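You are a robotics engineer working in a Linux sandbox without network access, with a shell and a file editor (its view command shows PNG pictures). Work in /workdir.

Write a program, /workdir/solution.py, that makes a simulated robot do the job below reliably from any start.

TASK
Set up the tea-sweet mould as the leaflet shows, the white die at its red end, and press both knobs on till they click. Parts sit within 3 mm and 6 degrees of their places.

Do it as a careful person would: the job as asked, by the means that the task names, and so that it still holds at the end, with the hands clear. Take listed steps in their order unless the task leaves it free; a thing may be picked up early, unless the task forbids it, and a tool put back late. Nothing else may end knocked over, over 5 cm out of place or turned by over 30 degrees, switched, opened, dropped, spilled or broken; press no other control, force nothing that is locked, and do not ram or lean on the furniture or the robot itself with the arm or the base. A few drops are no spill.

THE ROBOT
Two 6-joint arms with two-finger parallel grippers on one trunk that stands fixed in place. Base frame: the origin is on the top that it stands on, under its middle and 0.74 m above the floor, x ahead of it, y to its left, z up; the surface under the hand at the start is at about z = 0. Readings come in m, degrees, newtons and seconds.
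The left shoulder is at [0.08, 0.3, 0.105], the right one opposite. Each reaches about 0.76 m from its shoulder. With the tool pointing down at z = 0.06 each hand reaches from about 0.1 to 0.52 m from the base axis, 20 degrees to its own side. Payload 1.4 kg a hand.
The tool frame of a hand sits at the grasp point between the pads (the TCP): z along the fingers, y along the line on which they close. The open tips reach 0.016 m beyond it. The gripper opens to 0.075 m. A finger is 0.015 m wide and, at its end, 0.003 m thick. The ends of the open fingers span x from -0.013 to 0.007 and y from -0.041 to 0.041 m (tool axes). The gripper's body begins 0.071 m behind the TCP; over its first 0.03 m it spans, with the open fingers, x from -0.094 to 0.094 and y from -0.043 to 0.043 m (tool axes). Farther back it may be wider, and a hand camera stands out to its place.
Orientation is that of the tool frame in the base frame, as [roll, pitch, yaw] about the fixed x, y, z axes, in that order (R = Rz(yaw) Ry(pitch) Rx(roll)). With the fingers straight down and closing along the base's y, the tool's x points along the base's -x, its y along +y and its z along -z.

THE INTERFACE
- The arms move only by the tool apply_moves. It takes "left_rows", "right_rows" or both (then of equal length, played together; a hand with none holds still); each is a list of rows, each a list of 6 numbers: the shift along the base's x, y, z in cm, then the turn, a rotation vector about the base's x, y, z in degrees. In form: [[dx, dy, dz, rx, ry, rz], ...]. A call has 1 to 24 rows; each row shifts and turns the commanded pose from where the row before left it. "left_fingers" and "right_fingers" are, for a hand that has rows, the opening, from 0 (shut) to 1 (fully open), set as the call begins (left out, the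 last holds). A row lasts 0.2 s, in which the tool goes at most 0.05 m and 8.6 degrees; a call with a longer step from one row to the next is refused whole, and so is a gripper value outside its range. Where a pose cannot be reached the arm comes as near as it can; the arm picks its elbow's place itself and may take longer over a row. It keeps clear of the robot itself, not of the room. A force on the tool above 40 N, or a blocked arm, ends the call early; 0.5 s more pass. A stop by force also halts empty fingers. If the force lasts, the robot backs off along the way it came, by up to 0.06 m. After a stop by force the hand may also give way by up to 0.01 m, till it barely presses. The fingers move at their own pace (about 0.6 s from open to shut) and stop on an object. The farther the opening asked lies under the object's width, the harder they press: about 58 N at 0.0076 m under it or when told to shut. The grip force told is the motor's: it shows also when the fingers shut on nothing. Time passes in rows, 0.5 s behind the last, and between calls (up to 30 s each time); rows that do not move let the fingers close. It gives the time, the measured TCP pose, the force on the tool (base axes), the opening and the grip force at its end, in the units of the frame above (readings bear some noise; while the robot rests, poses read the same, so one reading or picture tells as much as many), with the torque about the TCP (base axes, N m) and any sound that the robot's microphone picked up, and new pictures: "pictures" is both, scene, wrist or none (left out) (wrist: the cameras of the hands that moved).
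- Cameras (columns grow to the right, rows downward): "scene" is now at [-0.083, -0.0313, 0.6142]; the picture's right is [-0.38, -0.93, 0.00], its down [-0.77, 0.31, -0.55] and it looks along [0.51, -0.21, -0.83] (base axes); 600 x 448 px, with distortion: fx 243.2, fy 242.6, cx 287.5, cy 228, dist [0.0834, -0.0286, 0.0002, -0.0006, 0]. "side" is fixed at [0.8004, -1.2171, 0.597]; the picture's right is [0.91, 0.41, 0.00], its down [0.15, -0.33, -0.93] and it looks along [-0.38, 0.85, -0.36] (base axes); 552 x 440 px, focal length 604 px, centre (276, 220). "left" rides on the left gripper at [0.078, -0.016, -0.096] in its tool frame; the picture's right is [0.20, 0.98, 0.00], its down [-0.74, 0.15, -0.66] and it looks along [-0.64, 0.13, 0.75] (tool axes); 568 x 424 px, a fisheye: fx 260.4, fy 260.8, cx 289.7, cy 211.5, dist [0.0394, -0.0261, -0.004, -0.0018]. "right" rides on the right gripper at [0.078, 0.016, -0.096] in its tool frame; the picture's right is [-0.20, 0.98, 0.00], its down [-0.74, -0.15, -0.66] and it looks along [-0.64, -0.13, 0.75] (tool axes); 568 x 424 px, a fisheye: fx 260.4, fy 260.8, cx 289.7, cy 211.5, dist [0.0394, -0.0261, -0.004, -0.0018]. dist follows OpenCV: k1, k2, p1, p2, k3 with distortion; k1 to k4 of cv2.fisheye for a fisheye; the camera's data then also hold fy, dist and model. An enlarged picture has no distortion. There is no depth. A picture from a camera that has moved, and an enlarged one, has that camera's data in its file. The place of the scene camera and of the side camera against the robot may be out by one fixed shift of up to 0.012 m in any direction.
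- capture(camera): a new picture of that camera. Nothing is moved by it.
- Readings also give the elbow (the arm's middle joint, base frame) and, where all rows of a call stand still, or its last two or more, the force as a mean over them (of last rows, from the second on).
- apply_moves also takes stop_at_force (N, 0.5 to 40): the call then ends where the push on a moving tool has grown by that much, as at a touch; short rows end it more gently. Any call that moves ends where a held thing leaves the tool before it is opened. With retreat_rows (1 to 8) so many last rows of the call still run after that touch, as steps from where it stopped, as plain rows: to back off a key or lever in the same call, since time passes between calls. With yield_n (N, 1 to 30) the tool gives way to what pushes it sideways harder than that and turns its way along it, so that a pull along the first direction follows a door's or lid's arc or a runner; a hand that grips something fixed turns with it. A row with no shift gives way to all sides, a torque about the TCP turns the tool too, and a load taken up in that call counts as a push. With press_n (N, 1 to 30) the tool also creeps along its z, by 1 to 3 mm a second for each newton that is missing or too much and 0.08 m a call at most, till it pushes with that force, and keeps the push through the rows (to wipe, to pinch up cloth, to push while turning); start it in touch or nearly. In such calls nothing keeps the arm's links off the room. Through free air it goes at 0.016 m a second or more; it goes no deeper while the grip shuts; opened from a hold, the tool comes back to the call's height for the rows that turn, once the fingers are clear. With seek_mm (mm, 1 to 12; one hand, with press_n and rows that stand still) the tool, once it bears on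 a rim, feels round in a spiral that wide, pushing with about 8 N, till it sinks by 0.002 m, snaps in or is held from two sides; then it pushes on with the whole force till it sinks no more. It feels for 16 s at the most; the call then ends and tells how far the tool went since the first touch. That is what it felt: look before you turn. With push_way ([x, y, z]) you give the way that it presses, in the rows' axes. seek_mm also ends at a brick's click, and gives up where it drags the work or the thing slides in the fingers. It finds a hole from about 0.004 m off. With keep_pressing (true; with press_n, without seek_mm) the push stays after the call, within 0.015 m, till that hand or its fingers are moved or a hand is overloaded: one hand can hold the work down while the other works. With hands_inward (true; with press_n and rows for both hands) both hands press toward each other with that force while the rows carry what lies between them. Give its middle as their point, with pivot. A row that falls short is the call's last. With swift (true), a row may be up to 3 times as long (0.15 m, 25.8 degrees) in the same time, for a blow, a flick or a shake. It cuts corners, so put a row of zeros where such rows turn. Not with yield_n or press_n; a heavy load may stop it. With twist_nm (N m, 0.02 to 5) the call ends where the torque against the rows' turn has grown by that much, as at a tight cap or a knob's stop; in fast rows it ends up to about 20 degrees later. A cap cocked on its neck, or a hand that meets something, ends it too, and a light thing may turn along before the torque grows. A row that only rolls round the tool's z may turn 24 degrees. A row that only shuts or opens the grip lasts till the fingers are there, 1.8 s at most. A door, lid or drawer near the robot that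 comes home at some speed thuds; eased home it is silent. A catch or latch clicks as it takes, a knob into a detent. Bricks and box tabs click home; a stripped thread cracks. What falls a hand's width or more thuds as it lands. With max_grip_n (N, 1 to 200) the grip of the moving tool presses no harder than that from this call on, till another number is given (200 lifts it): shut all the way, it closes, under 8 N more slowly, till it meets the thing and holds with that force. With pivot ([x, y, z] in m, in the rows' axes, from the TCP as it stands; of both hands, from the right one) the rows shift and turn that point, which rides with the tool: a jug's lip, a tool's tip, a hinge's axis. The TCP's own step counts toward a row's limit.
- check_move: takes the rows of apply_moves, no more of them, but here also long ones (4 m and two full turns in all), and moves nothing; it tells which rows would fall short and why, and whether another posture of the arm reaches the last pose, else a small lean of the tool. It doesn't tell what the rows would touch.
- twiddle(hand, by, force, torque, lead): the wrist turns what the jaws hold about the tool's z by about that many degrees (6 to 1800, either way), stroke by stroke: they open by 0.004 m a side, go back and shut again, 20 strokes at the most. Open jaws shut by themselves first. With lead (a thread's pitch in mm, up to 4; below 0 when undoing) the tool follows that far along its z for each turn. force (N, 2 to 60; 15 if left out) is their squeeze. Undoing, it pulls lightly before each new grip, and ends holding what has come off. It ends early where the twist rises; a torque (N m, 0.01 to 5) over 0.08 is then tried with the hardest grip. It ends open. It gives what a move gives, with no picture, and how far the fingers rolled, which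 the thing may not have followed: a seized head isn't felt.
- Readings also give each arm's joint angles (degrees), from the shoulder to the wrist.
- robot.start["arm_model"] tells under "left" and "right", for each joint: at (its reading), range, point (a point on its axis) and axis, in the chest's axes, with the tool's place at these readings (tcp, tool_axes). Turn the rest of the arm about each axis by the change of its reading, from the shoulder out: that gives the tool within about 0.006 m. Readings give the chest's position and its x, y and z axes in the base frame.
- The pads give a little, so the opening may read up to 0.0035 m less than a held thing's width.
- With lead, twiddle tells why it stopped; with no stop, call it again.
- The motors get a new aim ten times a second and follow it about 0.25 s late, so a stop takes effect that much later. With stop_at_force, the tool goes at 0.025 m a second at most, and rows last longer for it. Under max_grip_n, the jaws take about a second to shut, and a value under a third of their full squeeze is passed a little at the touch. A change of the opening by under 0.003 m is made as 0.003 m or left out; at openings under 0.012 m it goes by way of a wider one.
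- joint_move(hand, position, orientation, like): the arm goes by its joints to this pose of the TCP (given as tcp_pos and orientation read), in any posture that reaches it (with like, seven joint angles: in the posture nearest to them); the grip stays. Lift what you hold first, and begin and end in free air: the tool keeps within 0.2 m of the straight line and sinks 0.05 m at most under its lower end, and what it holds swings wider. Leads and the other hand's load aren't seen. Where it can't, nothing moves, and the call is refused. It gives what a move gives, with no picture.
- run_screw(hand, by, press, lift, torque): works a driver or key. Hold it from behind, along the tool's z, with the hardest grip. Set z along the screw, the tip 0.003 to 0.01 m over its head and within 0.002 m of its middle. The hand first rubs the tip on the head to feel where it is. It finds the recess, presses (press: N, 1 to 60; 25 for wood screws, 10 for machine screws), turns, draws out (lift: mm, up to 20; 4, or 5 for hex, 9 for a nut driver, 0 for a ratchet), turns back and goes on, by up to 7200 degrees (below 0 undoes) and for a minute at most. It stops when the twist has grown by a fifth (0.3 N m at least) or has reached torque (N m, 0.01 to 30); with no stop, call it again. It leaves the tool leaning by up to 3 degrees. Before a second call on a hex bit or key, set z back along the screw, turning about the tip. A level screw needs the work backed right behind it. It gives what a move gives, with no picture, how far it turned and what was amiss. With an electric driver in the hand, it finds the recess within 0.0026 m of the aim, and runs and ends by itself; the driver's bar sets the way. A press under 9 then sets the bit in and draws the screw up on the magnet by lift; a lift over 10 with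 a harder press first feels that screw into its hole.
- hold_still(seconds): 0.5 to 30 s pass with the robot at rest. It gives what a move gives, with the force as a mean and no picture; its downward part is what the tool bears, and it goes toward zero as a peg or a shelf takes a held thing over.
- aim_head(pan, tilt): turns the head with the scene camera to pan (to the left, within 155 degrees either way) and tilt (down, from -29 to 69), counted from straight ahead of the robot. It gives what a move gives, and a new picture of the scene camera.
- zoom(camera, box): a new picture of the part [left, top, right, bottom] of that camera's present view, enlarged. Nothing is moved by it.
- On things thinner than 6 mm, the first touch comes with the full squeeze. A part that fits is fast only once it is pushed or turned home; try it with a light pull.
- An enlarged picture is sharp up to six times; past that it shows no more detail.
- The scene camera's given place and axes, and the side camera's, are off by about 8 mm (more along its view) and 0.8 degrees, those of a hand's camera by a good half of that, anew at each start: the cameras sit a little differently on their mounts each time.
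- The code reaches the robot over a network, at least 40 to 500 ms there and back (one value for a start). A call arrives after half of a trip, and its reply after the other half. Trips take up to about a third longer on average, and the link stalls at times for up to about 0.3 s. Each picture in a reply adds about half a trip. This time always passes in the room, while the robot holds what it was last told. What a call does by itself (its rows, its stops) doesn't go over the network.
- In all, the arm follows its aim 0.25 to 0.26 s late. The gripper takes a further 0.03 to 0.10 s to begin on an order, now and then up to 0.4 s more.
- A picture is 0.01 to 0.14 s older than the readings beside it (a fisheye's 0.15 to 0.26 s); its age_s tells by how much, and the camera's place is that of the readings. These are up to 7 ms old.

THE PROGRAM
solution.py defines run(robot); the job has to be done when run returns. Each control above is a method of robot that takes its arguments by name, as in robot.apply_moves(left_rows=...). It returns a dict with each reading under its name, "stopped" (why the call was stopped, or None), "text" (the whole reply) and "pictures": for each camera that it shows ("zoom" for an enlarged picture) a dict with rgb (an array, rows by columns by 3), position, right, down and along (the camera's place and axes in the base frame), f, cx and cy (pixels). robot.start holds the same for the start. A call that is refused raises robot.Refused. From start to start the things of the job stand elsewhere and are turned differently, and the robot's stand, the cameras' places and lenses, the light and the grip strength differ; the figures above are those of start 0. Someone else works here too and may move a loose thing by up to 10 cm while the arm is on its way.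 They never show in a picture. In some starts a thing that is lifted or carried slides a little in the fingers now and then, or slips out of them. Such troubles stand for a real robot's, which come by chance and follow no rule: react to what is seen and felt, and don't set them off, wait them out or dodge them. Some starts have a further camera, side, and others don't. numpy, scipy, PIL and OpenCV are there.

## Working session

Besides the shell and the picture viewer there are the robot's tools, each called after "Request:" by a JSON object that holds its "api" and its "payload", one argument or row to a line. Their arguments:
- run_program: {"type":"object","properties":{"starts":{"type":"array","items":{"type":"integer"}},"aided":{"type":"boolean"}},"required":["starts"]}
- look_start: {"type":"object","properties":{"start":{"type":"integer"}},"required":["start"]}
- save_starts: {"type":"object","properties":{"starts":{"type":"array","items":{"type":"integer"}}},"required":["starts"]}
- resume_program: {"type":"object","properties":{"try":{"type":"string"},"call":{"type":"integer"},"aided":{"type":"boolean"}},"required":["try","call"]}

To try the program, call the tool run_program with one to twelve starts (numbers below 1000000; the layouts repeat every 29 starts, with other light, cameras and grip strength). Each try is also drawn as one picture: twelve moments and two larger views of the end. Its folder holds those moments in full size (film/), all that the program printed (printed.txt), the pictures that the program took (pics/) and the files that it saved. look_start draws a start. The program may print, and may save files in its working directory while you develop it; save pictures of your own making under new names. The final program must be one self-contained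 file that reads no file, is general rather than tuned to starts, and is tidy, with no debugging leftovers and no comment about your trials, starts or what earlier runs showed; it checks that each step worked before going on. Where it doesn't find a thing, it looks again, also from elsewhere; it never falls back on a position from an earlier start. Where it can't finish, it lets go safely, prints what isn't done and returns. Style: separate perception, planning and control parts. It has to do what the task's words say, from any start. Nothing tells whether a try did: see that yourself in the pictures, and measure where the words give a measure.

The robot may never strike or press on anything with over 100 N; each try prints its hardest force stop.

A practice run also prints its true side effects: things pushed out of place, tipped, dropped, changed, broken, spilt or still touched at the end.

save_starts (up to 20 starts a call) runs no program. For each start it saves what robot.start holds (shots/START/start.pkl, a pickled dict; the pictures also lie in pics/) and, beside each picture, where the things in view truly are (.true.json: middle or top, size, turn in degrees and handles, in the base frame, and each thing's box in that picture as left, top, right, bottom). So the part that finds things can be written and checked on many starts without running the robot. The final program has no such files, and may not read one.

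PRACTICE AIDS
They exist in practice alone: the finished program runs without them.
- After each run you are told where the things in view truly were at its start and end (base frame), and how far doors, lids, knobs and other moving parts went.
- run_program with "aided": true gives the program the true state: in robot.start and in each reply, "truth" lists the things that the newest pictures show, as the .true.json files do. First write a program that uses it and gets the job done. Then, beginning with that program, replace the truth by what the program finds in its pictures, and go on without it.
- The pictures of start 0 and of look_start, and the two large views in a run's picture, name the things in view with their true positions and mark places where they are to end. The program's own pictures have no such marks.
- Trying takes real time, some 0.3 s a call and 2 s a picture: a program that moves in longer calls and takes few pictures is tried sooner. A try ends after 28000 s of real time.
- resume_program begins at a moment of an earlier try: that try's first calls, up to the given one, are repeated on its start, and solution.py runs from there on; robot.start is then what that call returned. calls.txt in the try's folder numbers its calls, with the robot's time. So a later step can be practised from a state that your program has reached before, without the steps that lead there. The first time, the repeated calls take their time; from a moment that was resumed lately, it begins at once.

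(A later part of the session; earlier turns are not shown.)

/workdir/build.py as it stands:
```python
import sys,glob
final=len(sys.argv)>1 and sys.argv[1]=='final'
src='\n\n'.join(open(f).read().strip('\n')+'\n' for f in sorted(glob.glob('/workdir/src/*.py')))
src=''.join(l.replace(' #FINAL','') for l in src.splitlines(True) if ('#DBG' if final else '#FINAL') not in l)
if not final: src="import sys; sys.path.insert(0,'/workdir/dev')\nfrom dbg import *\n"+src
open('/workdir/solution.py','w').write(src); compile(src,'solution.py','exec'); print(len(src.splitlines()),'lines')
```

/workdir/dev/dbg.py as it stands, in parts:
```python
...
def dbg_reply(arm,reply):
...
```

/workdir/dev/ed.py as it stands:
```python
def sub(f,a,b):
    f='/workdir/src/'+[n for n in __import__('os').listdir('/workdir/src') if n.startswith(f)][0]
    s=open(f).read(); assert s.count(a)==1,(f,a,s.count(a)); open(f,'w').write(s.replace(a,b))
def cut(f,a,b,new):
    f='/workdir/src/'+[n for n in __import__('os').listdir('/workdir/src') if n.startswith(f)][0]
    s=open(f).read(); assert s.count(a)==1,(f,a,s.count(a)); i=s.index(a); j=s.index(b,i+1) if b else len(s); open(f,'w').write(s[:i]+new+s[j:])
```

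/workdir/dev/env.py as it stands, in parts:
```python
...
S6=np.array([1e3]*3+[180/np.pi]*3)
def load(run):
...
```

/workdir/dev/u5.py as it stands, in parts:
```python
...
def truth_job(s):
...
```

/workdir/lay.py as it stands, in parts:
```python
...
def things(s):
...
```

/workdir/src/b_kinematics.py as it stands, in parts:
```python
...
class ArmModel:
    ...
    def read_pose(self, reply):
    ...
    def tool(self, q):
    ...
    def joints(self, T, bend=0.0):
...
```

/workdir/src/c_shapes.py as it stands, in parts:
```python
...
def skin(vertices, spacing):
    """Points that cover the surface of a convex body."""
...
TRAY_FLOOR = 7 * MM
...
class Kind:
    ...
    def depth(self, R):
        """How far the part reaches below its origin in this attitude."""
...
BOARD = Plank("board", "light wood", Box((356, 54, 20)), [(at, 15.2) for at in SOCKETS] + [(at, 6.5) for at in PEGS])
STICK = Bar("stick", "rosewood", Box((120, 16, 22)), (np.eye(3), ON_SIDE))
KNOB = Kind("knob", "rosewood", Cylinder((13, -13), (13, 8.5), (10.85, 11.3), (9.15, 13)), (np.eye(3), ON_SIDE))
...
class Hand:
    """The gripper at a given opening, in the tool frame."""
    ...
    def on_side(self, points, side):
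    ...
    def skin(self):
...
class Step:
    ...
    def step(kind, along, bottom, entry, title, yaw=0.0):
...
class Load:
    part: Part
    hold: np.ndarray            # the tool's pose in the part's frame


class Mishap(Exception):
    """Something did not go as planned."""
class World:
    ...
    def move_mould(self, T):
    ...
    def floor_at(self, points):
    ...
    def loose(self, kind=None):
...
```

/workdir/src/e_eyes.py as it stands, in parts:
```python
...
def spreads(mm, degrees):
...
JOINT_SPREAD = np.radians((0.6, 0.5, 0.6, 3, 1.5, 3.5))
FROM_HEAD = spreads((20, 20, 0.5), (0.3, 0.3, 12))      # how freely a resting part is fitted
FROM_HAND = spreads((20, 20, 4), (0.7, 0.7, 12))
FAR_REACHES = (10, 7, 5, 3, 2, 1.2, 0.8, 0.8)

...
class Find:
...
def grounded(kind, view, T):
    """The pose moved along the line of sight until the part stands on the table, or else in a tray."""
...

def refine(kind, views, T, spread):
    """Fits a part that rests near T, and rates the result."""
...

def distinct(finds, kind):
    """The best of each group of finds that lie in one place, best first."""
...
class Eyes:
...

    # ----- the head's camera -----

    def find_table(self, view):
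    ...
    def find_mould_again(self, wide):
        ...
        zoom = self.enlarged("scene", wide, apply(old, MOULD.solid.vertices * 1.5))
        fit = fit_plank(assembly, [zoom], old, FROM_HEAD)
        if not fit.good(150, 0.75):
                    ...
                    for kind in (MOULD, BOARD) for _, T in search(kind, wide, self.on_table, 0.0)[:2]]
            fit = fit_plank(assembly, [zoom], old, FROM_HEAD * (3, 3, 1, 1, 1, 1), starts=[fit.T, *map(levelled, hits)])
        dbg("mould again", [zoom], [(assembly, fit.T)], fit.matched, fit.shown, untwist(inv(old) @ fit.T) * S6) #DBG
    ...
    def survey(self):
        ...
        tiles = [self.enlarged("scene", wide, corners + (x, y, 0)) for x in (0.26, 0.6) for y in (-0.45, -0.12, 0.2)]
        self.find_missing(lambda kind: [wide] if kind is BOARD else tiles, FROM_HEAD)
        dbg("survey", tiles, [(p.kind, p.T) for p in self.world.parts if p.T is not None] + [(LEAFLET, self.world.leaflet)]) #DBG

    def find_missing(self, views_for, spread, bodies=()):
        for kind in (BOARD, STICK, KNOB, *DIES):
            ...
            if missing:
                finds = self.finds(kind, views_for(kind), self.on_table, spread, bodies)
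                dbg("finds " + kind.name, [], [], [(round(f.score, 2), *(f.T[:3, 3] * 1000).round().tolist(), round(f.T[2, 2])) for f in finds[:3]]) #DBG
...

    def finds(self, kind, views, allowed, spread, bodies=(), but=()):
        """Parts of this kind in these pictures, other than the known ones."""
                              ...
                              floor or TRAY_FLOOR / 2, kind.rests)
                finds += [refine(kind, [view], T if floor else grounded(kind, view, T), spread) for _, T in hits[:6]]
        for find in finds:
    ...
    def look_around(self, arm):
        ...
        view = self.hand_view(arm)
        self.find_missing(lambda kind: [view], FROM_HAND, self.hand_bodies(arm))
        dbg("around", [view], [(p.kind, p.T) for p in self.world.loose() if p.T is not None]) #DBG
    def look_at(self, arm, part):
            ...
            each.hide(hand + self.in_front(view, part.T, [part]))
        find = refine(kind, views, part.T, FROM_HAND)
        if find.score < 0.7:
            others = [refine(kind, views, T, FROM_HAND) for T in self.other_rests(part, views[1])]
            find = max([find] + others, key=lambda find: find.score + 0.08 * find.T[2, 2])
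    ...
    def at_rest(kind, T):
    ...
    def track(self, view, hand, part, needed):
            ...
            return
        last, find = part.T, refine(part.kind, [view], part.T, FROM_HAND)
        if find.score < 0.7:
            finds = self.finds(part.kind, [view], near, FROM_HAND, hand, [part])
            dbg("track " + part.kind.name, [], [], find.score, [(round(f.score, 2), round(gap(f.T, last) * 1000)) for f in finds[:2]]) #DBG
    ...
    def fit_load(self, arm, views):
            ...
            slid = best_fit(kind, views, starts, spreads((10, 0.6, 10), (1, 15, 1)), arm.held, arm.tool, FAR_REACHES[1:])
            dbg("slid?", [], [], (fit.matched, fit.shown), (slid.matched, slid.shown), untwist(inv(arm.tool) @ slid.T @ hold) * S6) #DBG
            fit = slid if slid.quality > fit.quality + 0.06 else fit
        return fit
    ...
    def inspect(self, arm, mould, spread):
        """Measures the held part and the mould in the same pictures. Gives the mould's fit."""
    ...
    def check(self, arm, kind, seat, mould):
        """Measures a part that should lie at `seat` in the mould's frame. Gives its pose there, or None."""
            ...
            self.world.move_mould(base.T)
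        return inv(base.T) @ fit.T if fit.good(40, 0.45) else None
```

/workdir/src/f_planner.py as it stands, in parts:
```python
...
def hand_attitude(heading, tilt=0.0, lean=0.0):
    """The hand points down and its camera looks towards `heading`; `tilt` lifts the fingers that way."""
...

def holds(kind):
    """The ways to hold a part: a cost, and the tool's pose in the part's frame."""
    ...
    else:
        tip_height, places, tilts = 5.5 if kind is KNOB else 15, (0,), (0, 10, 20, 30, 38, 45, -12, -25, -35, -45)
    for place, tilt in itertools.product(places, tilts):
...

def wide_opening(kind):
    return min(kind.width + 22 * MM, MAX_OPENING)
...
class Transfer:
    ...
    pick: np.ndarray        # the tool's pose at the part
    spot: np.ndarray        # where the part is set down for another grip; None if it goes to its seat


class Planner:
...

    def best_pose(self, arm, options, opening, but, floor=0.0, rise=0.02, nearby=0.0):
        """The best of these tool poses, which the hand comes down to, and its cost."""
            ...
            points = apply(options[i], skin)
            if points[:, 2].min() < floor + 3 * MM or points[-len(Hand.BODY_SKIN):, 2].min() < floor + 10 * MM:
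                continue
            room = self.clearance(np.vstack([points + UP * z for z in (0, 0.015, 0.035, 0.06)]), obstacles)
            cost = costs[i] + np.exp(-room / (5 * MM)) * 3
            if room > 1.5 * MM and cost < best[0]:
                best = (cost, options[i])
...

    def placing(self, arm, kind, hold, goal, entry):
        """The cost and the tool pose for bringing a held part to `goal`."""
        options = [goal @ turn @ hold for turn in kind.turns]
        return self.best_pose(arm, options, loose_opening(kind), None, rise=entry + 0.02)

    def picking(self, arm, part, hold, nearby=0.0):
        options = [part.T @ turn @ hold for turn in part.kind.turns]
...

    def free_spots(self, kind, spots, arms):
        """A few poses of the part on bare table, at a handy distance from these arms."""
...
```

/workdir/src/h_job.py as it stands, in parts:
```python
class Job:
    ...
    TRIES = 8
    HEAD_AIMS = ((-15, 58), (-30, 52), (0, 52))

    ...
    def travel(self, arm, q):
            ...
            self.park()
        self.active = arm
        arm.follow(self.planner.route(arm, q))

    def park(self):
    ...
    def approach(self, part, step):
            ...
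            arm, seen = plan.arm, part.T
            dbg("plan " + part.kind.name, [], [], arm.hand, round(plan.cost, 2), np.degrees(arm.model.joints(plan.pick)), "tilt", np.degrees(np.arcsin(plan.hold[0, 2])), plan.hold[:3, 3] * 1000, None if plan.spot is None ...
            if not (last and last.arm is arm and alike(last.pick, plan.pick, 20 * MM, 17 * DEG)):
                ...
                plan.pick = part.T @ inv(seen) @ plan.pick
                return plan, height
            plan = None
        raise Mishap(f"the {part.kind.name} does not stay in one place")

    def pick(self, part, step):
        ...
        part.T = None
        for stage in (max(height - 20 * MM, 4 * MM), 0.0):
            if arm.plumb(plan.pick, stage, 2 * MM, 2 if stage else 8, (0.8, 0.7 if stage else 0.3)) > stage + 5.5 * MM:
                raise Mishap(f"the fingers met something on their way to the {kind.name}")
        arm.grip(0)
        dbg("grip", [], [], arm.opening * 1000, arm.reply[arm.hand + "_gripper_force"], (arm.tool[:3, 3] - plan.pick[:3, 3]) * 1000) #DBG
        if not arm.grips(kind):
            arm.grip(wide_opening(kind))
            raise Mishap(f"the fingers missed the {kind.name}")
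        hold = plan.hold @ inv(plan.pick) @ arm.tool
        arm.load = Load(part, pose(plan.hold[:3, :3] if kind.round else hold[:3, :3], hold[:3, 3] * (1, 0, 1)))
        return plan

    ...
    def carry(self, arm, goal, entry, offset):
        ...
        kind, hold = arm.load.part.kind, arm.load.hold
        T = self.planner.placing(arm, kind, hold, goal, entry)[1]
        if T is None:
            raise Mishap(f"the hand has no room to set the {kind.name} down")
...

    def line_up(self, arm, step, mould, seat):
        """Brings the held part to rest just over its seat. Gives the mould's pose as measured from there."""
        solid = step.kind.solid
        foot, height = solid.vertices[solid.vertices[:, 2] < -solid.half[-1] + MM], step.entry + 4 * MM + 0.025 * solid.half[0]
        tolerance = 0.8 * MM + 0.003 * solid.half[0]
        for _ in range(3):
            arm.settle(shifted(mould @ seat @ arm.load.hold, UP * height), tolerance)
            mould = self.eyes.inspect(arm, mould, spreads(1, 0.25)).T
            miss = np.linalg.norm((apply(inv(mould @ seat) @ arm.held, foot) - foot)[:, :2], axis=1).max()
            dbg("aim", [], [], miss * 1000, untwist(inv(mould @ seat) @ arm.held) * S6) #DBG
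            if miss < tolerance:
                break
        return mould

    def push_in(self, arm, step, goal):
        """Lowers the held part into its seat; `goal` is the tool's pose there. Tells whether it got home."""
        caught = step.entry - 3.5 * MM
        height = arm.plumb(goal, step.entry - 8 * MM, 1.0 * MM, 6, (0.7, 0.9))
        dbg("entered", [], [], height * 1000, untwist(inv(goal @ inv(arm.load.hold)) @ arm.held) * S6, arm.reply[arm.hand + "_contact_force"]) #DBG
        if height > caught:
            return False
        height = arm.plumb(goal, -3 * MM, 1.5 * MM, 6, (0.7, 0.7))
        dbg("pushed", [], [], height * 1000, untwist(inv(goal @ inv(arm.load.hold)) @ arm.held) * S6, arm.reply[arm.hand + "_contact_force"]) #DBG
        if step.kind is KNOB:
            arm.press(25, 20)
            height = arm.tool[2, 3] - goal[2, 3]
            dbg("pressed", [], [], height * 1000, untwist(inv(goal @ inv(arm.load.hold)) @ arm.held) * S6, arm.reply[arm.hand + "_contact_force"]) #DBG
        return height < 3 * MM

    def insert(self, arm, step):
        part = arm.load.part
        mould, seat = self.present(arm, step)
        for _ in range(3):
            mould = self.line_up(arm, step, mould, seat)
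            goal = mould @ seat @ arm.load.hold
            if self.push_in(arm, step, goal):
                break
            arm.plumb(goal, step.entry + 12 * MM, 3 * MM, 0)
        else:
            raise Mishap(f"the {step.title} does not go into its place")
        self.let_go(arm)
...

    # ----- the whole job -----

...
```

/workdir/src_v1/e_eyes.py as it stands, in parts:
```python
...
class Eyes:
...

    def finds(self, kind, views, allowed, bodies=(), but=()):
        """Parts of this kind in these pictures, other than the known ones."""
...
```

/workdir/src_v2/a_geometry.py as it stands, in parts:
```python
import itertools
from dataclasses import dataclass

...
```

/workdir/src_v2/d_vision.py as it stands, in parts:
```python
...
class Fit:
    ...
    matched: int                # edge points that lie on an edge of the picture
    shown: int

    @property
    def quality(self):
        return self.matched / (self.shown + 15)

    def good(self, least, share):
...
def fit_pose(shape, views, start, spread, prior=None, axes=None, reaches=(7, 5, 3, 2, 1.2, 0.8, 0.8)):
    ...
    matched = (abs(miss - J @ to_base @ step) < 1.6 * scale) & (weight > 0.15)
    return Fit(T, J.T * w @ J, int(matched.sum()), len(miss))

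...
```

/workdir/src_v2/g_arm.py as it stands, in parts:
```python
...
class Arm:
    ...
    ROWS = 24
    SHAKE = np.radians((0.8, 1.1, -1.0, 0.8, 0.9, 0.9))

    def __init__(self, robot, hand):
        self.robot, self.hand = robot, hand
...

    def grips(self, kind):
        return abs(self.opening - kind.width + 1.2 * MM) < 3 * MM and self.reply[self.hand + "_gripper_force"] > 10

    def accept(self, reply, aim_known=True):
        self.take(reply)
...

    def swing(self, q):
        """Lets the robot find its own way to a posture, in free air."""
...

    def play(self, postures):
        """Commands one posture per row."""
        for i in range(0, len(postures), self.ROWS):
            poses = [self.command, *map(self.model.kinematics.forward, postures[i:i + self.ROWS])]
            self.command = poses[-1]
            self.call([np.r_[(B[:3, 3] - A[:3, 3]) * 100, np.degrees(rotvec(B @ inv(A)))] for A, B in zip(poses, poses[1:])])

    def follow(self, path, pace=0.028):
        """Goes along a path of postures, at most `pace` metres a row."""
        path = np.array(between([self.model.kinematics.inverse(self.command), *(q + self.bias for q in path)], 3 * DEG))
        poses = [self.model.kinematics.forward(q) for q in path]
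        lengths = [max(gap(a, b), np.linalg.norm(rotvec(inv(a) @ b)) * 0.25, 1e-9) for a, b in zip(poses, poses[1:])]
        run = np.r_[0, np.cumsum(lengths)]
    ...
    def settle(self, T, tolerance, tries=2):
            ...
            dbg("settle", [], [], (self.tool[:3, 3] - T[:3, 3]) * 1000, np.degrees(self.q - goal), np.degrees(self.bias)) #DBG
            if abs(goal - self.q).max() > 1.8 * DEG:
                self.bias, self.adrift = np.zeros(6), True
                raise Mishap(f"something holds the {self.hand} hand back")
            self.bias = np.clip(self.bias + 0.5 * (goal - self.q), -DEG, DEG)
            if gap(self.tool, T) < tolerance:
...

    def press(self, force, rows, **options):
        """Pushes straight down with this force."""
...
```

```bash
cd /workdir/dev && cat > e30.py <<'EOF'
from ed import *
# ---- arm
cut('g_','    def accept(self, reply, aim_known=True):','    def swing(', '''    def accept(self, reply):
        self.take(reply)
        dbg_reply(self, reply) #DBG
        if reply["stopped"]:
            self.command, self.adrift = self.model.read_pose(reply), True
            raise Mishap(f"the {self.hand} arm was stopped: {reply['stopped']}")

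    def call(self, rows, **options):
        self.accept(self.robot.apply_moves(**{self.hand + "_rows": np.asarray(rows, float).tolist()}, **options))

''')
cut('g_','    def play(self, postures):','    def follow(', '''    def play(self, postures):
        """Commands one posture per row; a step that is too long for a row gets several."""
        poses, rows = [self.command, *map(self.model.kinematics.forward, postures)], []
        for A, B in zip(poses, poses[1:]):
            shift, turn = (B - A)[:3, 3] * 100, np.degrees(rotvec(B @ inv(A)))
            count = int(max(np.linalg.norm(shift) / 4.5, np.linalg.norm(turn) / 8)) + 1
            rows += [np.r_[shift, turn] / count] * count
        self.command = poses[-1]
        for i in range(0, len(rows), self.ROWS):
            self.call(rows[i:i + self.ROWS])

''')
sub('g_','''            if abs(goal - self.q).max() > 1.8 * DEG:
''','''            if not alike(self.tool, self.model.tool(goal), 12 * MM, 3 * DEG):
''')
sub('g_','self.bias = np.clip(self.bias + 0.5 * (goal - self.q), -DEG, DEG)','self.bias = np.clip(self.bias + 0.4 * (goal - self.q), -1.5 * DEG, 1.5 * DEG)')
cut('g_','    def press(self',None,'''    def press(self, point, force):
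        """Pushes straight down at this point for a moment, by aiming the soft joints past their places."""
        local, rest = apply(inv(self.tool), point), self.q + self.bias
        levers = np.array([point[2] - apply(self.model.tool(self.q + step), local)[2] for step in np.eye(6) * 1e-4]) / 1e-4
        shares = np.r_[np.linspace(0, 1, 9)[1:], np.ones(5), np.linspace(1, 0, 6)[1:], 0, 0]
        self.play([rest + levers * force * share / self.STIFFNESS for share in shares[:13]]) #DBG
        dbg("press", [], [], force, self.reply[self.hand + "_contact_force"], self.reply.get("heard"), untwist(inv(self.model.tool(rest - self.bias)) @ self.tool) * S6); heard, shares = self.reply.get("heard"), shares[13:] #DBG
        self.play([rest + levers * force * share / self.STIFFNESS for share in shares])
        self.reply["heard"] = heard or self.reply.get("heard") #DBG
''')
sub('g_','''0.9, 0.9))
''','''0.9, 0.9))
    STIFFNESS = np.array((80, 80, 80, 10, 10, 10))      # N m per radian
''')
# ---- vision
sub('d_','''    shown: int

    @property
    def quality(self):
        return self.matched / (self.shown + 15)
''','''    shown: int
    quality: float              # up to 1; it counts clear edges for more than faint ones
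''')
sub('d_','int(matched.sum()), len(miss))','int(matched.sum()), len(miss), np.sqrt(weight[matched]).sum() / (len(miss) + 15))')
sub('e_','''FROM_HEAD = spreads((20, 20, 0.5), (0.3, 0.3, 12))      # how freely a resting part is fitted
FROM_HAND = spreads((20, 20, 4), (0.7, 0.7, 12))
''','''ON_TABLE = spreads((20, 20, 0.4), (0.4, 0.4, 12))       # how freely a resting part is fitted
ON_MOULD = spreads((20, 20, 5), (0.7, 0.7, 12))
''')
cut('e_','def refine(kind, views, T, spread):','def distinct(','')
sub('e_','''    # ----- the head's camera -----
''','''    def refine(self, kind, views, T):
        """Fits a part that rests near T, and rates the result."""
        T, spread = (T, ON_MOULD) if self.world.floor_at(T[:3, 3]) else (grounded(kind, views[0], T), ON_TABLE)
        fit = (fit_plank if kind is BOARD else fit_pose)(kind, views, T, spread)
        colour = max(colour_match(kind, view, fit.T)[0] for view in views)
        return Find(np.sqrt(colour * fit.matched / max(fit.shown, 50)), fit.T)

    # ----- the head's camera -----
''')
s=open('/workdir/src/e_eyes.py').read()
for a,b in [('old, FROM_HEAD)','old, ON_TABLE)'),('old, FROM_HEAD *','old, ON_TABLE *'),('else tiles, FROM_HEAD)','else tiles)'),('views_for, spread, bodies','views_for, bodies'),('self.on_table, spread, bodies)','self.on_table, bodies)'),
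  ('allowed, spread, bodies','allowed, bodies'),('refine(kind, [view], T if floor else grounded(kind, view, T), spread)','self.refine(kind, [view], T)'),('[view], FROM_HAND, self.hand','[view], self.hand'),
  ('find = refine(kind, views, part.T, FROM_HAND)','find = self.refine(kind, views, part.T)'),('[refine(kind, views, T, FROM_HAND)','[self.refine(kind, views, T)'),('refine(part.kind, [view], part.T, FROM_HAND)','self.refine(part.kind, [view], part.T)'),('near, FROM_HAND, hand','near, hand')]:
    assert s.count(a)==1,a; s=s.replace(a,b)
open('/workdir/src/e_eyes.py','w').write(s)
sub('e_','fit = slid if slid.quality > fit.quality + 0.06 else fit','fit = slid if slid.quality > fit.quality + 0.12 else fit')
sub('e_','(fit.matched, fit.shown), (slid.matched, slid.shown),','(fit.matched, fit.shown), (slid.matched, slid.shown), fit.quality, slid.quality,')
sub('e_','''        return inv(base.T) @ fit.T if fit.good(40, 0.45) else None''','''        if fit.good(40, 0.45):
            return inv(base.T) @ fit.T
        return seat if colour_match(kind, views[1], T)[0] > 0.3 else None''')
# ---- planner
sub('f_','5.5 if kind is KNOB else 15','5.5 if kind is KNOB else 17')
sub('f_','floor=0.0, rise=0.02, nearby=0.0):','floor=0.0, rise=0.02, nearby=0.0, least=1.5 * MM):')
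sub('f_','if room > 1.5 * MM and cost','if room > least and cost')
sub('f_','''    def placing(self, arm, kind, hold, goal, entry):
        """The cost and the tool pose for bringing a held part to `goal`."""''','''    def placing(self, arm, kind, hold, goal, entry, least=1.5 * MM):
        """The cost and the tool pose for bringing a held part to `goal`, with at least this room around the hand."""''')
sub('f_','None, rise=entry + 0.02)','None, rise=entry + 0.02, least=least)')
# ---- job
sub('h_','''        self.active = arm
        arm.follow''','''        self.active = arm
        arm.bias *= 0.7
        arm.follow''')
sub('h_','''                return plan, height
            plan = None
''','''                return plan, height
''')
sub('h_','''        for stage in (max(height - 20 * MM, 4 * MM), 0.0):
            if arm.plumb(plan.pick, stage, 2 * MM, 2 if stage else 8, (0.8, 0.7 if stage else 0.3)) > stage + 5.5 * MM:
''','''        for stage, linger, fade, lag in ((max(height - 22 * MM, 2 * MM), 2, 0.7, 8.5 * MM), (0.0, 8, 0.3, 5.5 * MM)):
            if arm.plumb(plan.pick, stage, 2 * MM, linger, (0.8, fade)) > stage + lag:
''')
sub('h_','goal, entry)[1]\n        if T is None','goal, entry, -MM)[1]\n        if T is None')
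cut('h_','    def line_up(','    # ----- the whole job','''    def line_up(self, arm, step, mould, seat):
        """Brings the held part to rest just over its seat. Gives the mould's pose as measured from there."""
        solid = step.kind.solid
        foot, height = solid.vertices[solid.vertices[:, 2] < -solid.half[-1] + MM], step.entry + 4 * MM + 0.025 * solid.half[0]
        tolerance = 2 * MM + 0.003 * solid.half[0]
        for _ in range(3):
            arm.settle(shifted(mould @ seat @ arm.load.hold, UP * height), tolerance)
            mould = self.eyes.inspect(arm, mould, spreads(1, 0.25)).T
            miss = np.linalg.norm((apply(inv(mould @ seat) @ arm.held, foot) - foot)[:, :2], axis=1).max()
            dbg("aim", [], [], miss * 1000, untwist(inv(mould @ seat) @ arm.held) * S6) #DBG
            if miss < tolerance:
                break
        return mould

    @staticmethod
    def push_in(arm, step, goal):
        """Lowers the held part into its seat; `goal` is the tool's pose there. Tells whether it got home."""
        for stage, enough in ((step.entry - 9 * MM, max(step.entry - 3.5 * MM, 3 * MM)), (-3 * MM, 3 * MM)):
            height = arm.plumb(goal, stage, 1.3 * MM, 6, (0.7, 0.8))
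            dbg("lowered", [], [], stage * 1000, untwist(inv(goal @ inv(arm.load.hold)) @ arm.held) * S6, arm.reply[arm.hand + "_contact_force"]) #DBG
            if height > enough:     # caught on a rim: the aim follows where the rim's slope has led the part
                goal = shifted(goal, (arm.tool - goal)[:3, 3] * (1, 1, 0))
                height = arm.plumb(goal, stage - 4 * MM, 3 * MM, 10, (1.0, 0.9))
                dbg("followed", [], [], height * 1000, arm.reply[arm.hand + "_contact_force"]) #DBG
            if height > enough:
                return False
        return True

    @staticmethod
    def centre(arm, goal):
        """Slides the held stick to the middle of its groove."""
        along, aim = (goal @ inv(arm.load.hold))[:3, 0], goal
        for _ in range(3):
            miss = (arm.tool - goal)[:3, 3] @ along
            dbg("centre", [], [], miss * 1000) #DBG
            if abs(miss) < 0.9 * MM:
                break
            aim = shifted(aim, -0.8 * miss * along)
            arm.plumb(aim, -MM, 3 * MM, 9, (0.8, 0.3))

    def click(self, arm):
        """Presses the held knob ever harder until it is heard to snap on."""
        for force in self.PRESSES:
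            arm.press(arm.held[:3, 3], force)
            if "snap" in str(arm.reply.get("heard")):
                return
        raise Mishap("the knob does not click")

    def insert(self, arm, step):
        part = arm.load.part
        mould, seat = self.present(arm, step)
        for count, offset in enumerate(self.PECKS):
            if count % 5 == 0:
                mould = self.line_up(arm, step, mould, seat)
            goal = mould @ seat @ arm.load.hold
            if self.push_in(arm, step, shifted(goal, (mould @ seat)[:3, :2] @ offset)):
                break
            arm.plumb(goal, step.entry + 7 * MM, 3 * MM, 2)
        else:
            raise Mishap(f"the {step.title} does not go into its place")
        if step.kind is STICK:
            self.centre(arm, goal)
        if step.kind is KNOB:
            self.click(arm)
        self.let_go(arm)
        found = self.eyes.check(arm, step.kind, seat, mould)
        if found is None or not alike(seat, found, (2.3 if step.kind is STICK else 4) * MM, 5 * DEG):
            part.T = None if found is None else self.eyes.at_rest(step.kind, self.world.mould @ found)
            raise Mishap(f"the {step.title} does not sit in its place")
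        part.seat = seat @ flat_pose((inv(seat) @ found)[0, 3] * (step.kind is STICK), 0)
        self.world.move_mould(self.world.mould)

''')
sub('h_','''    HEAD_AIMS =''','''    PRESSES = (18, 26, 33)      # N
    PECKS = np.array([(0, 0), (2.5, 0), (-2.5, 0), (0, 2.5), (0, -2.5), (0, 0), (3, 3), (-3, -3), (3, -3), (-3, 3)]) * MM
    HEAD_AIMS =''')
EOF
python e30.py && cd .. && python build.py && cat dev/u5.py && grep -n "FROM_H" src/*.py
```

```text
1857 lines
exec(open('/workdir/dev/env.py').read())
from lay import things
class Fake:
    def __init__(s,st): s.start=st
def truth_job(s):
    st=pickle.load(open(f'shots/{s}/start.pkl','rb')); j=Job(Fake(st)); w=j.world
    for t in things(s):
        n=t['name']; T=flat_pose(*t['centre'],t['yaw']*DEG)
        if 'base' in n: w.mould=levelled(T)
        elif 'leaflet' in n: w.leaflet=levelled(T)@flat_pose(0,-.0965)
        elif 'tray' not in n:
            k=STICK if 'stick' in n else KNOB if 'knob' in n else BOARD if 'board' in n else DIES[DIE_ORDER.index(n.split()[0])]
            free=[p for p in w.loose(k) if p.T is None]
            if free: free[0].T=T@flat_pose(0,0,0,np.pi/2*(k is STICK))
    if w.leaflet is None: w.leaflet=w.mould@flat_pose(0,.22)
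    return j
if __name__=='__main__':
  spots=np.array([(x,y,0) for x in np.arange(.1,.22,.01) for y in np.arange(-.2,.1,.01)]+[(x,y,0) for x in np.arange(.2,.4,.01) for y in np.arange(-.62,-.55,.01)])
  for s in sys.argv[1:]:
    j=truth_job(s); t0=time.time(); out=[len(j.planner.viewpoints(a)) for a in j.arms]
    for step in j.steps:
        ps=[p for p in j.world.loose(step.kind) if p.T is not None]
        if not ps: out.append('?'); continue
        p=min(ps,key=lambda p:gap(p.T,j.world.mould@step.seat)); txt=''
        for _ in range(3):
            pl=j.planner.transfer(p,step,spots)
            if pl is None: txt+=f'NONE{p.T[:2,3]}'; break
            txt+=f"{pl.arm.hand[0]}{np.degrees(np.arcsin(pl.hold[0,2])):.0f}({pl.cost:.0f})"
            if pl.spot is None: break
            p.T=pl.spot; txt+='>'
        out.append(txt); p.seat=step.seat; j.world.move_mould(j.world.mould)
    print(s,*out,f'{time.time()-t0:.0f}s')
```

```bash
cd /workdir && python dev/u5.py 3 4 9 18 21 26 22 0 && python - <<'EOF'
import sys; sys.path.insert(0,'.')
from lay import things
import numpy as np
for s in (3,4,9,18,21,26):
    print(s,[(t['name'].split()[-1][:5],*[round(v,3) for v in t['centre']],round(t['yaw']),round(float(np.hypot(t['centre'][0]-.06,t['centre'][1]+.3)),2)) for t in things(s) if any(k in t['name'] for k in('stick','knob','base','fittings','board','leaflet'))])
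EOF
python mont.py v/a.png 2 1.0 shots/{3,4,18,9}/pics/000_scene.png
```

```text
3 10 10 r38(7) r30(4) r10(2) r10(2) r20(2) r10(1) r30(3) r10(2) r10(2) r10(2) r30(3) 7s
4 10 10 r30(4) NONE[ 0.81 -0.3 ] r10(2) r10(2) r20(2) r10(1) r10(2) r10(2) r10(2) r10(2) r20(2) 7s
9 10 10 r30(4) r45(8) r10(2) r10(2) r10(2) r10(1) l-25(5)>r10(1) r10(2) r10(2) r10(2) r30(3) 8s
18 10 10 r30(5) NONE[ 0.76 -0.27] r10(2) r10(2) l30(3) r10(1) r20(2) r10(2) r10(2) r10(2) r30(3) 6s
21 10 10 r30(4) r38(6) r10(2) r10(2) l30(3) r10(1) r30(3) r10(2) r10(2) r10(2) r30(3) 6s
26 10 10 r38(8) r30(4) r10(2) r10(2) l30(3) r10(1) r20(2) r10(2) r10(2) r10(2) r30(3) 7s
22 10 10 r10(3) r0(2) l10(2) l10(2) l20(2) l-35(5) l30(3) r30(3) r10(1) r20(2) r10(2) 7s
0 10 10 r0(3) r20(5)>r0(2) l10(2) l20(2) l20(2) r20(2) l30(3) r30(3) r10(1) r10(2) r10(2) 6s
3 [('tray', 0.611, -0.356, 0.006, -48, 0.55), ('stick', 0.618, -0.349, 0.018, 42, 0.56), ('stick', 0.628, -0.193, 0.011, -136, 0.58), ('board', 0.444, -0.12, 0.01, -50, 0.42), ('base', 0.358, -0.185, 0.038, -44, 0.32), ('leafl', 0.597, 0.05, 0.133, -43, 0.64), ('knob', 0.358, -0.487, 0.013, -152, 0.35), ('knob', 0.591, -0.416, 0.02, -48, 0.54)]
4 [('tray', 0.622, -0.354, 0.006, -45, 0.56), ('stick', 0.629, -0.346, 0.018, 45, 0.57), ('stick', 0.814, -0.297, 0.011, -153, 0.75), ('board', 0.479, -0.086, 0.01, -41, 0.47), ('base', 0.369, -0.166, 0.038, -45, 0.34), ('leafl', 0.579, 0.073, 0.133, -45, 0.64), ('knob', 0.43, -0.376, 0.013, -143, 0.38), ('knob', 0.539, -0.363, 0.02, -19, 0.48)]
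9 [('tray', 0.623, -0.353, 0.006, -48, 0.57), ('stick', 0.63, -0.346, 0.018, 42, 0.57), ('stick', 0.671, -0.309, 0.018, 42, 0.61), ('board', 0.467, -0.101, 0.01, -48, 0.45), ('base', 0.381, -0.18, 0.038, -49, 0.34), ('leafl', 0.618, 0.011, 0.133, -46, 0.64), ('knob', 0.394, -0.435, 0.013, 117, 0.36), ('knob', 0.604, -0.413, 0.02, -48, 0.56)]
18 [('tray', 0.613, -0.367, 0.006, -45, 0.56), ('stick', 0.62, -0.36, 0.018, 45, 0.56), ('stick', 0.761, -0.271, 0.011, 63, 0.7), ('board', 0.453, -0.118, 0.01, -46, 0.43), ('base', 0.365, -0.161, 0.038, -44, 0.34), ('leafl', 0.586, 0.034, 0.133, -47, 0.62), ('knob', 0.33, -0.454, 0.013, -49, 0.31), ('knob', 0.596, -0.428, 0.02, -45, 0.55)]
21 [('tray', 0.622, -0.354, 0.006, -45, 0.56), ('stick', 0.629, -0.346, 0.018, 45, 0.57), ('stick', 0.668, -0.308, 0.018, 45, 0.61), ('board', 0.465, -0.1, 0.01, -48, 0.45), ('base', 0.387, -0.165, 0.038, -45, 0.35), ('leafl', 0.593, 0.051, 0.133, -46, 0.64), ('knob', 0.367, -0.403, 0.013, -23, 0.32), ('knob', 0.606, -0.415, 0.02, -45, 0.56)]
26 [('tray', 0.622, -0.354, 0.006, -45, 0.56), ('stick', 0.625, -0.19, 0.011, -137, 0.58), ('stick', 0.629, -0.346, 0.018, 45, 0.57), ('board', 0.444, -0.096, 0.01, -43, 0.43), ('base', 0.371, -0.171, 0.038, -49, 0.34), ('leafl', 0.583, 0.039, 0.133, -43, 0.62), ('knob', 0.296, -0.424, 0.013, -2, 0.27), ('knob', 0.606, -0.415, 0.02, -45, 0.56)]
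```

View /workdir/v/a.png

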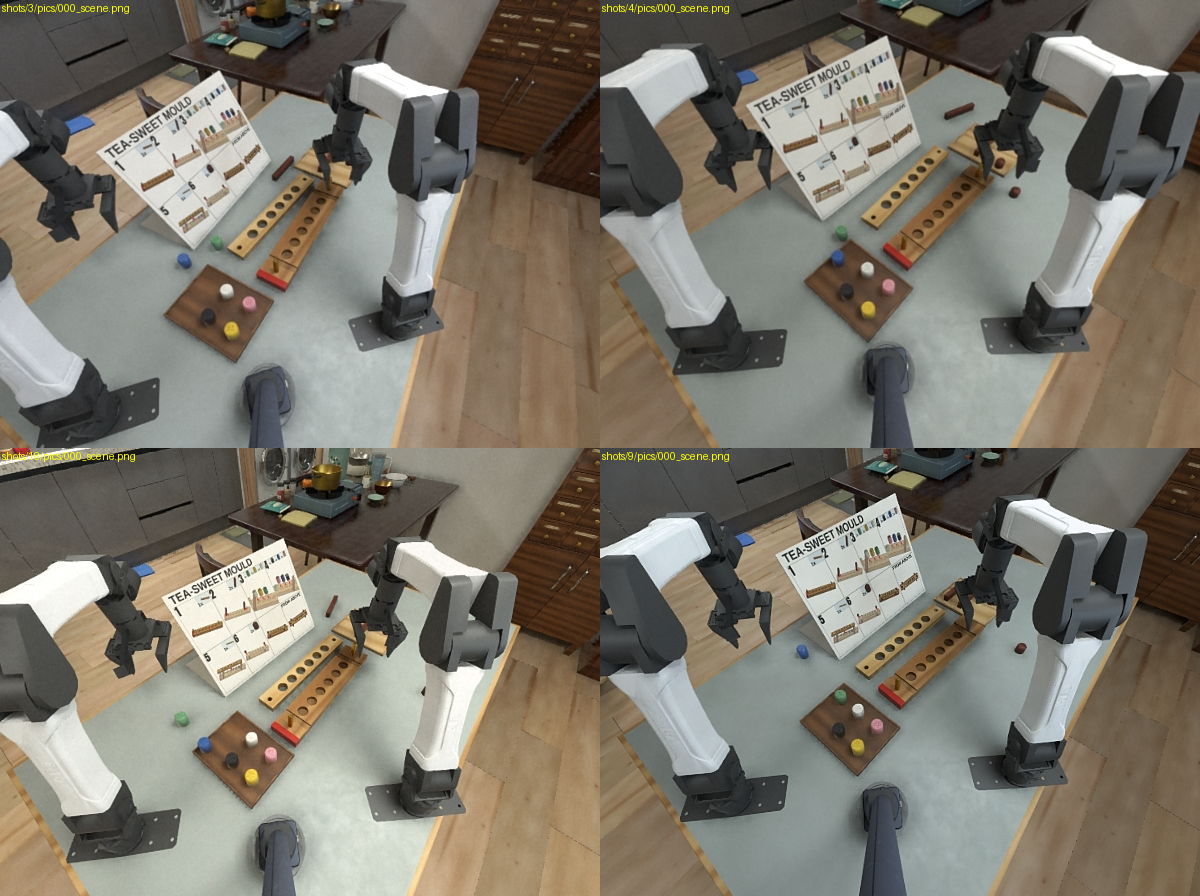

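```bash
cd /workdir && cat > dev/x2.py <<'EOF'
exec(open('/workdir/dev/u5.py').read().split("if __name__")[0])
for s in sys.argv[1:]:
    j=truth_job(s); arm=j.arms[0]
    if s==sys.argv[1]: print(np.degrees(arm.model.kinematics.limits).T)
    for p in j.world.loose(STICK):
        if p.T is None: continue
        res=[]; floor=p.T[2,3]-.011; op=16*MM+18*MM; skin_=Hand(op).skin(); obs=j.planner.obstacles(p)
        for place,tilt,lean,turn in itertools.product((19,27,45,-32,-45),range(-70,56,8),range(-48,49,12),(0,1)):
            R=rot(X*lean*DEG)@hand_attitude(0,tilt*DEG)
            tips=np.vstack([Hand(op).on_side(Hand.TIP,sd) for sd in(-1,1)])
            low=max(9.5*MM-abs(np.sin(lean*DEG))*op/2,3.2*MM)
            h=low-.011-(tips@R[2]).min()
            T=p.T@STICK.turns[turn]@pose(R,(place*MM-10*MM*R[0,2],-10*MM*R[1,2],h))
            pts=apply(T,skin_)
            if pts[-len(Hand.BODY_SKIN):,2].min()<floor+.01 or pts[:,2].min()<floor+.003: continue
            # reach margin: how far the stick could be moved outward
            out=unit((p.T[:3,3]-arm.model.foot)*(1,1,0)); m=None
            for d in np.arange(-.1,.15,.01):
                if np.isfinite(max(j.planner.strain(arm.model,shifted(T,out*d+UP*z)) for z in(0,.02))): m=d
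            if m is not None and j.planner.clearance(pts,obs)>.0015: res.append((round(m*1000),place,tilt,lean,turn,np.degrees(arm.model.joints(shifted(T,out*min(m,0))))[3:].round()))
        print(s,p.T[:2,3],round(yaw_of(p.T)/DEG))
        for L in (0,12,24,36,48):
            r=sorted([r for r in res if abs(r[3])==L],key=lambda r:(-r[0],abs(r[2])))
            print('   lean',L,r[:1],[x for x in r if abs(x[2])<=32][:1])
EOF
python dev/x2.py 3 4 9 18
```

```text
[[-148.    -88.     25.75  -88.      2.   -118.  ]
 [ 173.    118.    175.     88.    178.    118.  ]]
3 [ 0.62 -0.35] 132
   lean 0 [(60, -32, 42, 0, 1, array([ 36., 122.,  44.]))] [(10, -45, 26, 0, 1, array([ 60., 110.,  46.]))]
   lean 12 [(100, -45, 42, 12, 1, array([ 20., 115.,  47.]))] [(50, -45, 26, 12, 1, array([ 41., 101.,  47.]))]
   lean 24 [(140, -45, 42, 24, 1, array([  5., 108.,  51.]))] [(90, -45, 26, 24, 1, array([24., 92., 48.]))]
   lean 36 [(140, -32, 34, 36, 1, array([-1., 90., 53.]))] [(130, -45, 26, 36, 1, array([ 8., 83., 52.]))]
   lean 48 [(140, -45, 18, 48, 1, array([-0., 66., 53.]))] [(140, -45, 18, 48, 1, array([-0., 66., 53.]))]
3 [ 0.63 -0.19] -46
   lean 0 [(30, 19, -38, 0, 1, array([  52.,  126., -112.]))] [(20, 45, -30, 0, 1, array([  60.,  119., -109.]))]
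   lean 12 [(60, 27, -30, -12, 1, array([  38.,  114., -111.]))] [(60, 27, -30, -12, 1, array([  38.,  114., -111.]))]
   lean 24 [(100, 27, -30, -24, 1, array([  18.,  110., -110.]))] [(100, 27, -30, -24, 1, array([  18.,  110., -110.]))]
   lean 36 [(140, -45, 42, 36, 0, array([ -4., 115.,  67.]))] [(130, 45, -14, -36, 1, array([  10.,   88., -111.]))]
   lean 48 [(140, 45, 2, -48, 1, array([   2.,   63., -115.]))] [(140, 45, 2, -48, 1, array([   2.,   63., -115.]))]
4 [ 0.63 -0.35] 135
   lean 0 [(60, -45, 42, 0, 1, array([ 34., 121.,  42.]))] [(0, -32, 26, 0, 1, array([ 64., 108.,  42.]))]
   lean 12 [(70, -45, 34, 12, 1, array([ 30., 106.,  45.]))] [(40, -45, 26, 12, 1, array([ 42., 100.,  44.]))]
   lean 24 [(110, -45, 34, 24, 1, array([15., 98., 47.]))] [(80, -45, 26, 24, 1, array([25., 90., 46.]))]
   lean 36 [(90, -45, 18, 36, 1, array([20., 73., 46.]))] [(90, -45, 18, 36, 1, array([20., 73., 46.]))]
   lean 48 [(120, -45, 18, 48, 1, array([ 3., 64., 51.]))] [(120, -45, 18, 48, 1, array([ 3., 64., 51.]))]
4 [ 0.81 -0.3 ] -63
   lean 0 [] []
   lean 12 [] []
   lean 24 [(-90, 45, -30, -24, 1, array([  46.,  114., -103.]))] [(-90, 45, -30, -24, 1, array([  46.,  114., -103.]))]
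   lean 36 [(-50, 45, -22, -36, 1, array([  35.,  102., -104.]))] [(-50, 45, -22, -36, 1, array([  35.,  102., -104.]))]
   lean 48 [(-20, 45, -6, -48, 1, array([  26.,   79., -105.]))] [(-20, 45, -6, -48, 1, array([  26.,   79., -105.]))]
9 [ 0.63 -0.35] 132
   lean 0 [(50, -45, 42, 0, 1, array([ 38., 123.,  46.]))] [(0, -45, 26, 0, 1, array([ 64., 110.,  47.]))]
   lean 12 [(90, -45, 42, 12, 1, array([ 22., 116.,  48.]))] [(40, -45, 26, 12, 1, array([ 43., 101.,  47.]))]
   lean 24 [(130, -45, 42, 24, 1, array([  6., 108.,  51.]))] [(80, -45, 26, 24, 1, array([25., 92., 49.]))]
   lean 36 [(140, -45, 34, 36, 1, array([-0., 92., 54.]))] [(120, -45, 26, 36, 1, array([ 9., 83., 52.]))]
   lean 48 [(140, -45, 26, 48, 1, array([-9., 75., 57.]))] [(140, -45, 26, 48, 1, array([-9., 75., 57.]))]
9 [ 0.67 -0.31] 132
   lean 0 [(0, -45, 42, 0, 1, array([ 53., 125.,  49.]))] [(-50, -32, 26, 0, 1, array([ 67., 111.,  50.]))]
   lean 12 [(40, -45, 42, 12, 1, array([ 31., 118.,  51.]))] [(0, -45, 26, 12, 1, array([ 56., 103.,  51.]))]
   lean 24 [(60, -45, 34, 24, 1, array([ 23., 103.,  54.]))] [(40, -45, 26, 24, 1, array([33., 95., 53.]))]
   lean 36 [(100, -45, 34, 36, 1, array([ 5., 96., 57.]))] [(80, -45, 26, 36, 1, array([14., 87., 56.]))]
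   lean 48 [] []
18 [ 0.62 -0.36] 135
   lean 0 [(70, -45, 42, 0, 1, array([ 31., 121.,  40.]))] [(10, -32, 26, 0, 1, array([ 60., 108.,  41.]))]
   lean 12 [(60, 19, 42, 12, 1, array([ 22., 109.,  39.]))] [(20, -45, 18, 12, 1, array([52., 93., 41.]))]
   lean 24 [(120, -45, 34, 24, 1, array([14., 96., 46.]))] [(90, -45, 26, 24, 1, array([24., 89., 44.]))]
   lean 36 [(120, -45, 26, 36, 1, array([ 9., 79., 48.]))] [(120, -45, 26, 36, 1, array([ 9., 79., 48.]))]
   lean 48 [(140, -45, 26, 48, 1, array([-8., 70., 53.]))] [(140, -45, 26, 48, 1, array([-8., 70., 53.]))]
18 [ 0.76 -0.27] 153
   lean 0 [(-40, -45, 42, 0, 1, array([ 44., 113.,  28.]))] []
   lean 12 [(-50, -45, 34, 12, 1, array([42., 99., 33.]))] [(-80, -45, 26, 12, 1, array([51., 93., 32.]))]
   lean 24 [(-20, -45, 34, 24, 1, array([36., 88., 37.]))] [(-50, -45, 26, 24, 1, array([44., 83., 35.]))]
   lean 36 [(10, -45, 34, 36, 1, array([25., 79., 42.]))] [(-20, -45, 26, 36, 1, array([37., 72., 39.]))]
   lean 48 [(0, -45, 26, 48, 1, array([25., 63., 46.]))] [(0, -45, 26, 48, 1, array([25., 63., 46.]))]
```

```bash
cd /workdir/dev && cat > e31.py <<'EOF'
from ed import *
cut('f_','def holds(kind):','def wide_opening','''def holds(kind, leans=(0,)):
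    """The ways to hold a part: a cost, and the tool's pose in the part's frame."""
    if kind is STICK:
        tip_height, places, tilts = 9.5, (19, 27, -32, -45), (0, 10, 20, 30, 38, 45, -15, -30)
    elif kind is BOARD:
        tip_height, places, tilts = 5, (0,), (0, 10, 20, -10)
    else:
        tip_height, places, tilts = 5.5 if kind is KNOB else 17, (0,), (0, 10, 20, 30, 38, 45, -12, -25, -35, -45)
    for place, tilt, lean in itertools.product(places, tilts, leans):
        R = hand_attitude(0.0, tilt * DEG, lean * DEG)
        height = tip_height * MM - kind.depth(np.eye(3)) - (Hand.TIP[:, ::2] @ R[2, ::2]).min()
        cost = (tilt / 25) ** 2 + (place / 40) ** 2 + (lean / 15) ** 2
        yield cost, pose(R, (place * MM, 0, height) - 10 * MM * R[:, 2] * (1, 1, 0))


''')
sub('f_','''            if points[:, 2].min() < floor + 3 * MM or points[-len(Hand.BODY_SKIN):, 2].min() < floor + 10 * MM:
''','''            brush = abs(options[i][2, 1]) * 13 * MM      # the lower finger of a leaning hand may touch the floor
            if points[:, 2].min() < floor + 3 * MM - brush or points[-len(Hand.BODY_SKIN):, 2].min() < floor + 10 * MM:
''')
cut('f_','    def picking(','    def free_spots(','''    def picking(self, part, ways, last):
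        """The picks that these ways of holding the part allow. Those like the `last` one are preferred."""
        floor, picks = min(part.T[2, 3] - part.kind.depth(part.T), 2 * TRAY_FLOOR), []
        for arm, (cost, hold) in itertools.product(self.arms, ways):
            same = last is not None and arm is last.arm
            options = [part.T @ turn @ hold for turn in part.kind.turns]
            more, T = self.best_pose(arm, options, wide_opening(part.kind), part, floor, nearby=1.5 * same)
            if T is not None:
                picks.append(Transfer(cost + more - 0.6 * (same and np.allclose(hold, last.hold)), arm, hold, T))
        return picks

    def transfer(self, part, step, spots, last=None):
        """The best way to bring a part to its seat: in one go, or by way of one of the bare `spots`."""
        kind, goal, start = part.kind, self.world.mould @ step.seat, part.T
        picks = self.picking(part, holds(kind), last)
        part.T = None
        plans = [replace(pick, cost=pick.cost + self.placing(pick.arm, kind, pick.hold, goal, step.entry)[0]) for pick in picks]
        part.T = start
        if all(plan.cost > 5 for plan in plans):
            picks += self.picking(part, holds(kind, FAR_LEANS if kind is STICK else ()), last)
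            for first in sorted(picks, key=lambda pick: pick.cost)[:3]:
                cost, spot = self.stopover(first.arm, kind, first.carried, spots, step)
                if spot is not None and (gap(spot, start) > 0.05 or start[2, 2] < 0.5):
                    plans.append(replace(first, cost=first.cost + cost + 2, spot=spot))
                    break
        best = min(plans, key=lambda plan: plan.cost, default=None)
        return best if best and np.isfinite(best.cost) else None

''')
sub('f_','''    spot: np.ndarray        # where the part is set down for another grip; None if it goes to its seat
''','''    spot: np.ndarray = None     # where the part is set down for another grip; None if it goes to its seat

    @property
    def lean(self):
        return np.arctan2(self.hold[2, 1], self.hold[1, 1])

    @property
    def carried(self):
        """The hold to reckon with: a leaning hand rolls the part by anything up to its own lean."""
        return pose(rot(-X * self.lean / 2)) @ self.hold
''')
sub('f_','''    hold: np.ndarray        # the tool's pose in the part's frame
    pick: np.ndarray        # the''','''    hold: np.ndarray            # the tool's pose in the part's frame
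    pick: np.ndarray            # the''')
sub('f_','''MAST =''','''FAR_LEANS = (-35, -24, -13, 13, 24, 35)     # degrees, about a stick that is otherwise out of reach
MAST =''')
sub('a_','import dataclass','import dataclass, replace')
sub('g_','''    def grips(self, kind):
        return abs(self.opening - kind.width + 1.2 * MM) < 3 * MM and''','''    def grips(self, kind, askew=12 * MM):
        return -4.2 * MM < self.opening - kind.width < 1.8 * MM + askew and''')
sub('h_','''        if not arm.grips(kind):
            arm.grip(wide''','''        if not arm.grips(kind, abs(plan.lean) * 20 * MM):
            arm.grip(wide''')
sub('h_','''        hold = plan.hold @ inv(plan.pick) @ arm.tool
        arm.load = Load(part, pose(plan.hold[:3, :3] if kind.round else hold[:3, :3], hold[:3, 3] * (1, 0, 1)))
''','''        arm.load = Load(part, shifted(plan.carried, (plan.hold @ inv(plan.pick))[:3, :3] @ (arm.tool - plan.pick)[:3, 3] * (1, 0, 1)))
''')
sub('h_','"tilt", np.degrees(np.arcsin(plan.hold[0, 2])),','"tilt", np.degrees(np.arcsin(plan.hold[0, 2])), plan.lean / DEG,')
EOF
python e31.py && cd .. && python build.py && sed -i 's/({pl.cost:.0f})"/{f"L{pl.lean\/DEG:.0f}" if abs(pl.lean)>.01 else ""}({pl.cost:.0f})"/' dev/u5.py && python dev/u5.py 3 4 9 18 21 26 22 0
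```

```text
1872 lines
3 10 10 r20L13(5)>r0(2) r30(4) r10(2) r10(2) r20(2) r10(1) r30(3) r10(2) r10(2) r10(2) r30(3) 7s
4 10 10 r30(4) NONE[ 0.81 -0.3 ] r10(2) r10(2) r20(2) r10(1) r10(2) r10(2) r10(2) r10(2) r20(2) 7s
9 10 10 r30(4) r30L13(6)>r10(3) r10(2) r10(2) r10(2) r10(1) l-25(5)>r10(1) r10(2) r10(2) r10(2) r30(3) 8s
18 10 10 r30(5) NONE[ 0.76 -0.27] r10(2) r10(2) l30(3) r10(1) r20(2) r10(2) r10(2) r10(2) r30(3) 6s
21 10 10 r30(4) r30L13(6)>r10(3) r10(2) r10(2) l30(3) r10(1) r30(3) r10(2) r10(2) r10(2) r30(3) 6s
26 10 10 r30L13(6)>r10(2) r30(4) r10(2) r10(2) l30(3) r10(1) r20(2) r10(2) r10(2) r10(2) r30(3) 7s
22 10 10 r10(3) r0(2) l10(2) l10(2) l20(2) l-35(5) l30(3) r30(3) r10(1) r20(2) r10(2) 6s
0 10 10 r0(3) r20(5)>r0(2) l10(2) l20(2) l20(2) r20(2) l30(3) r30(3) r10(1) r10(2) r10(2) 6s
```

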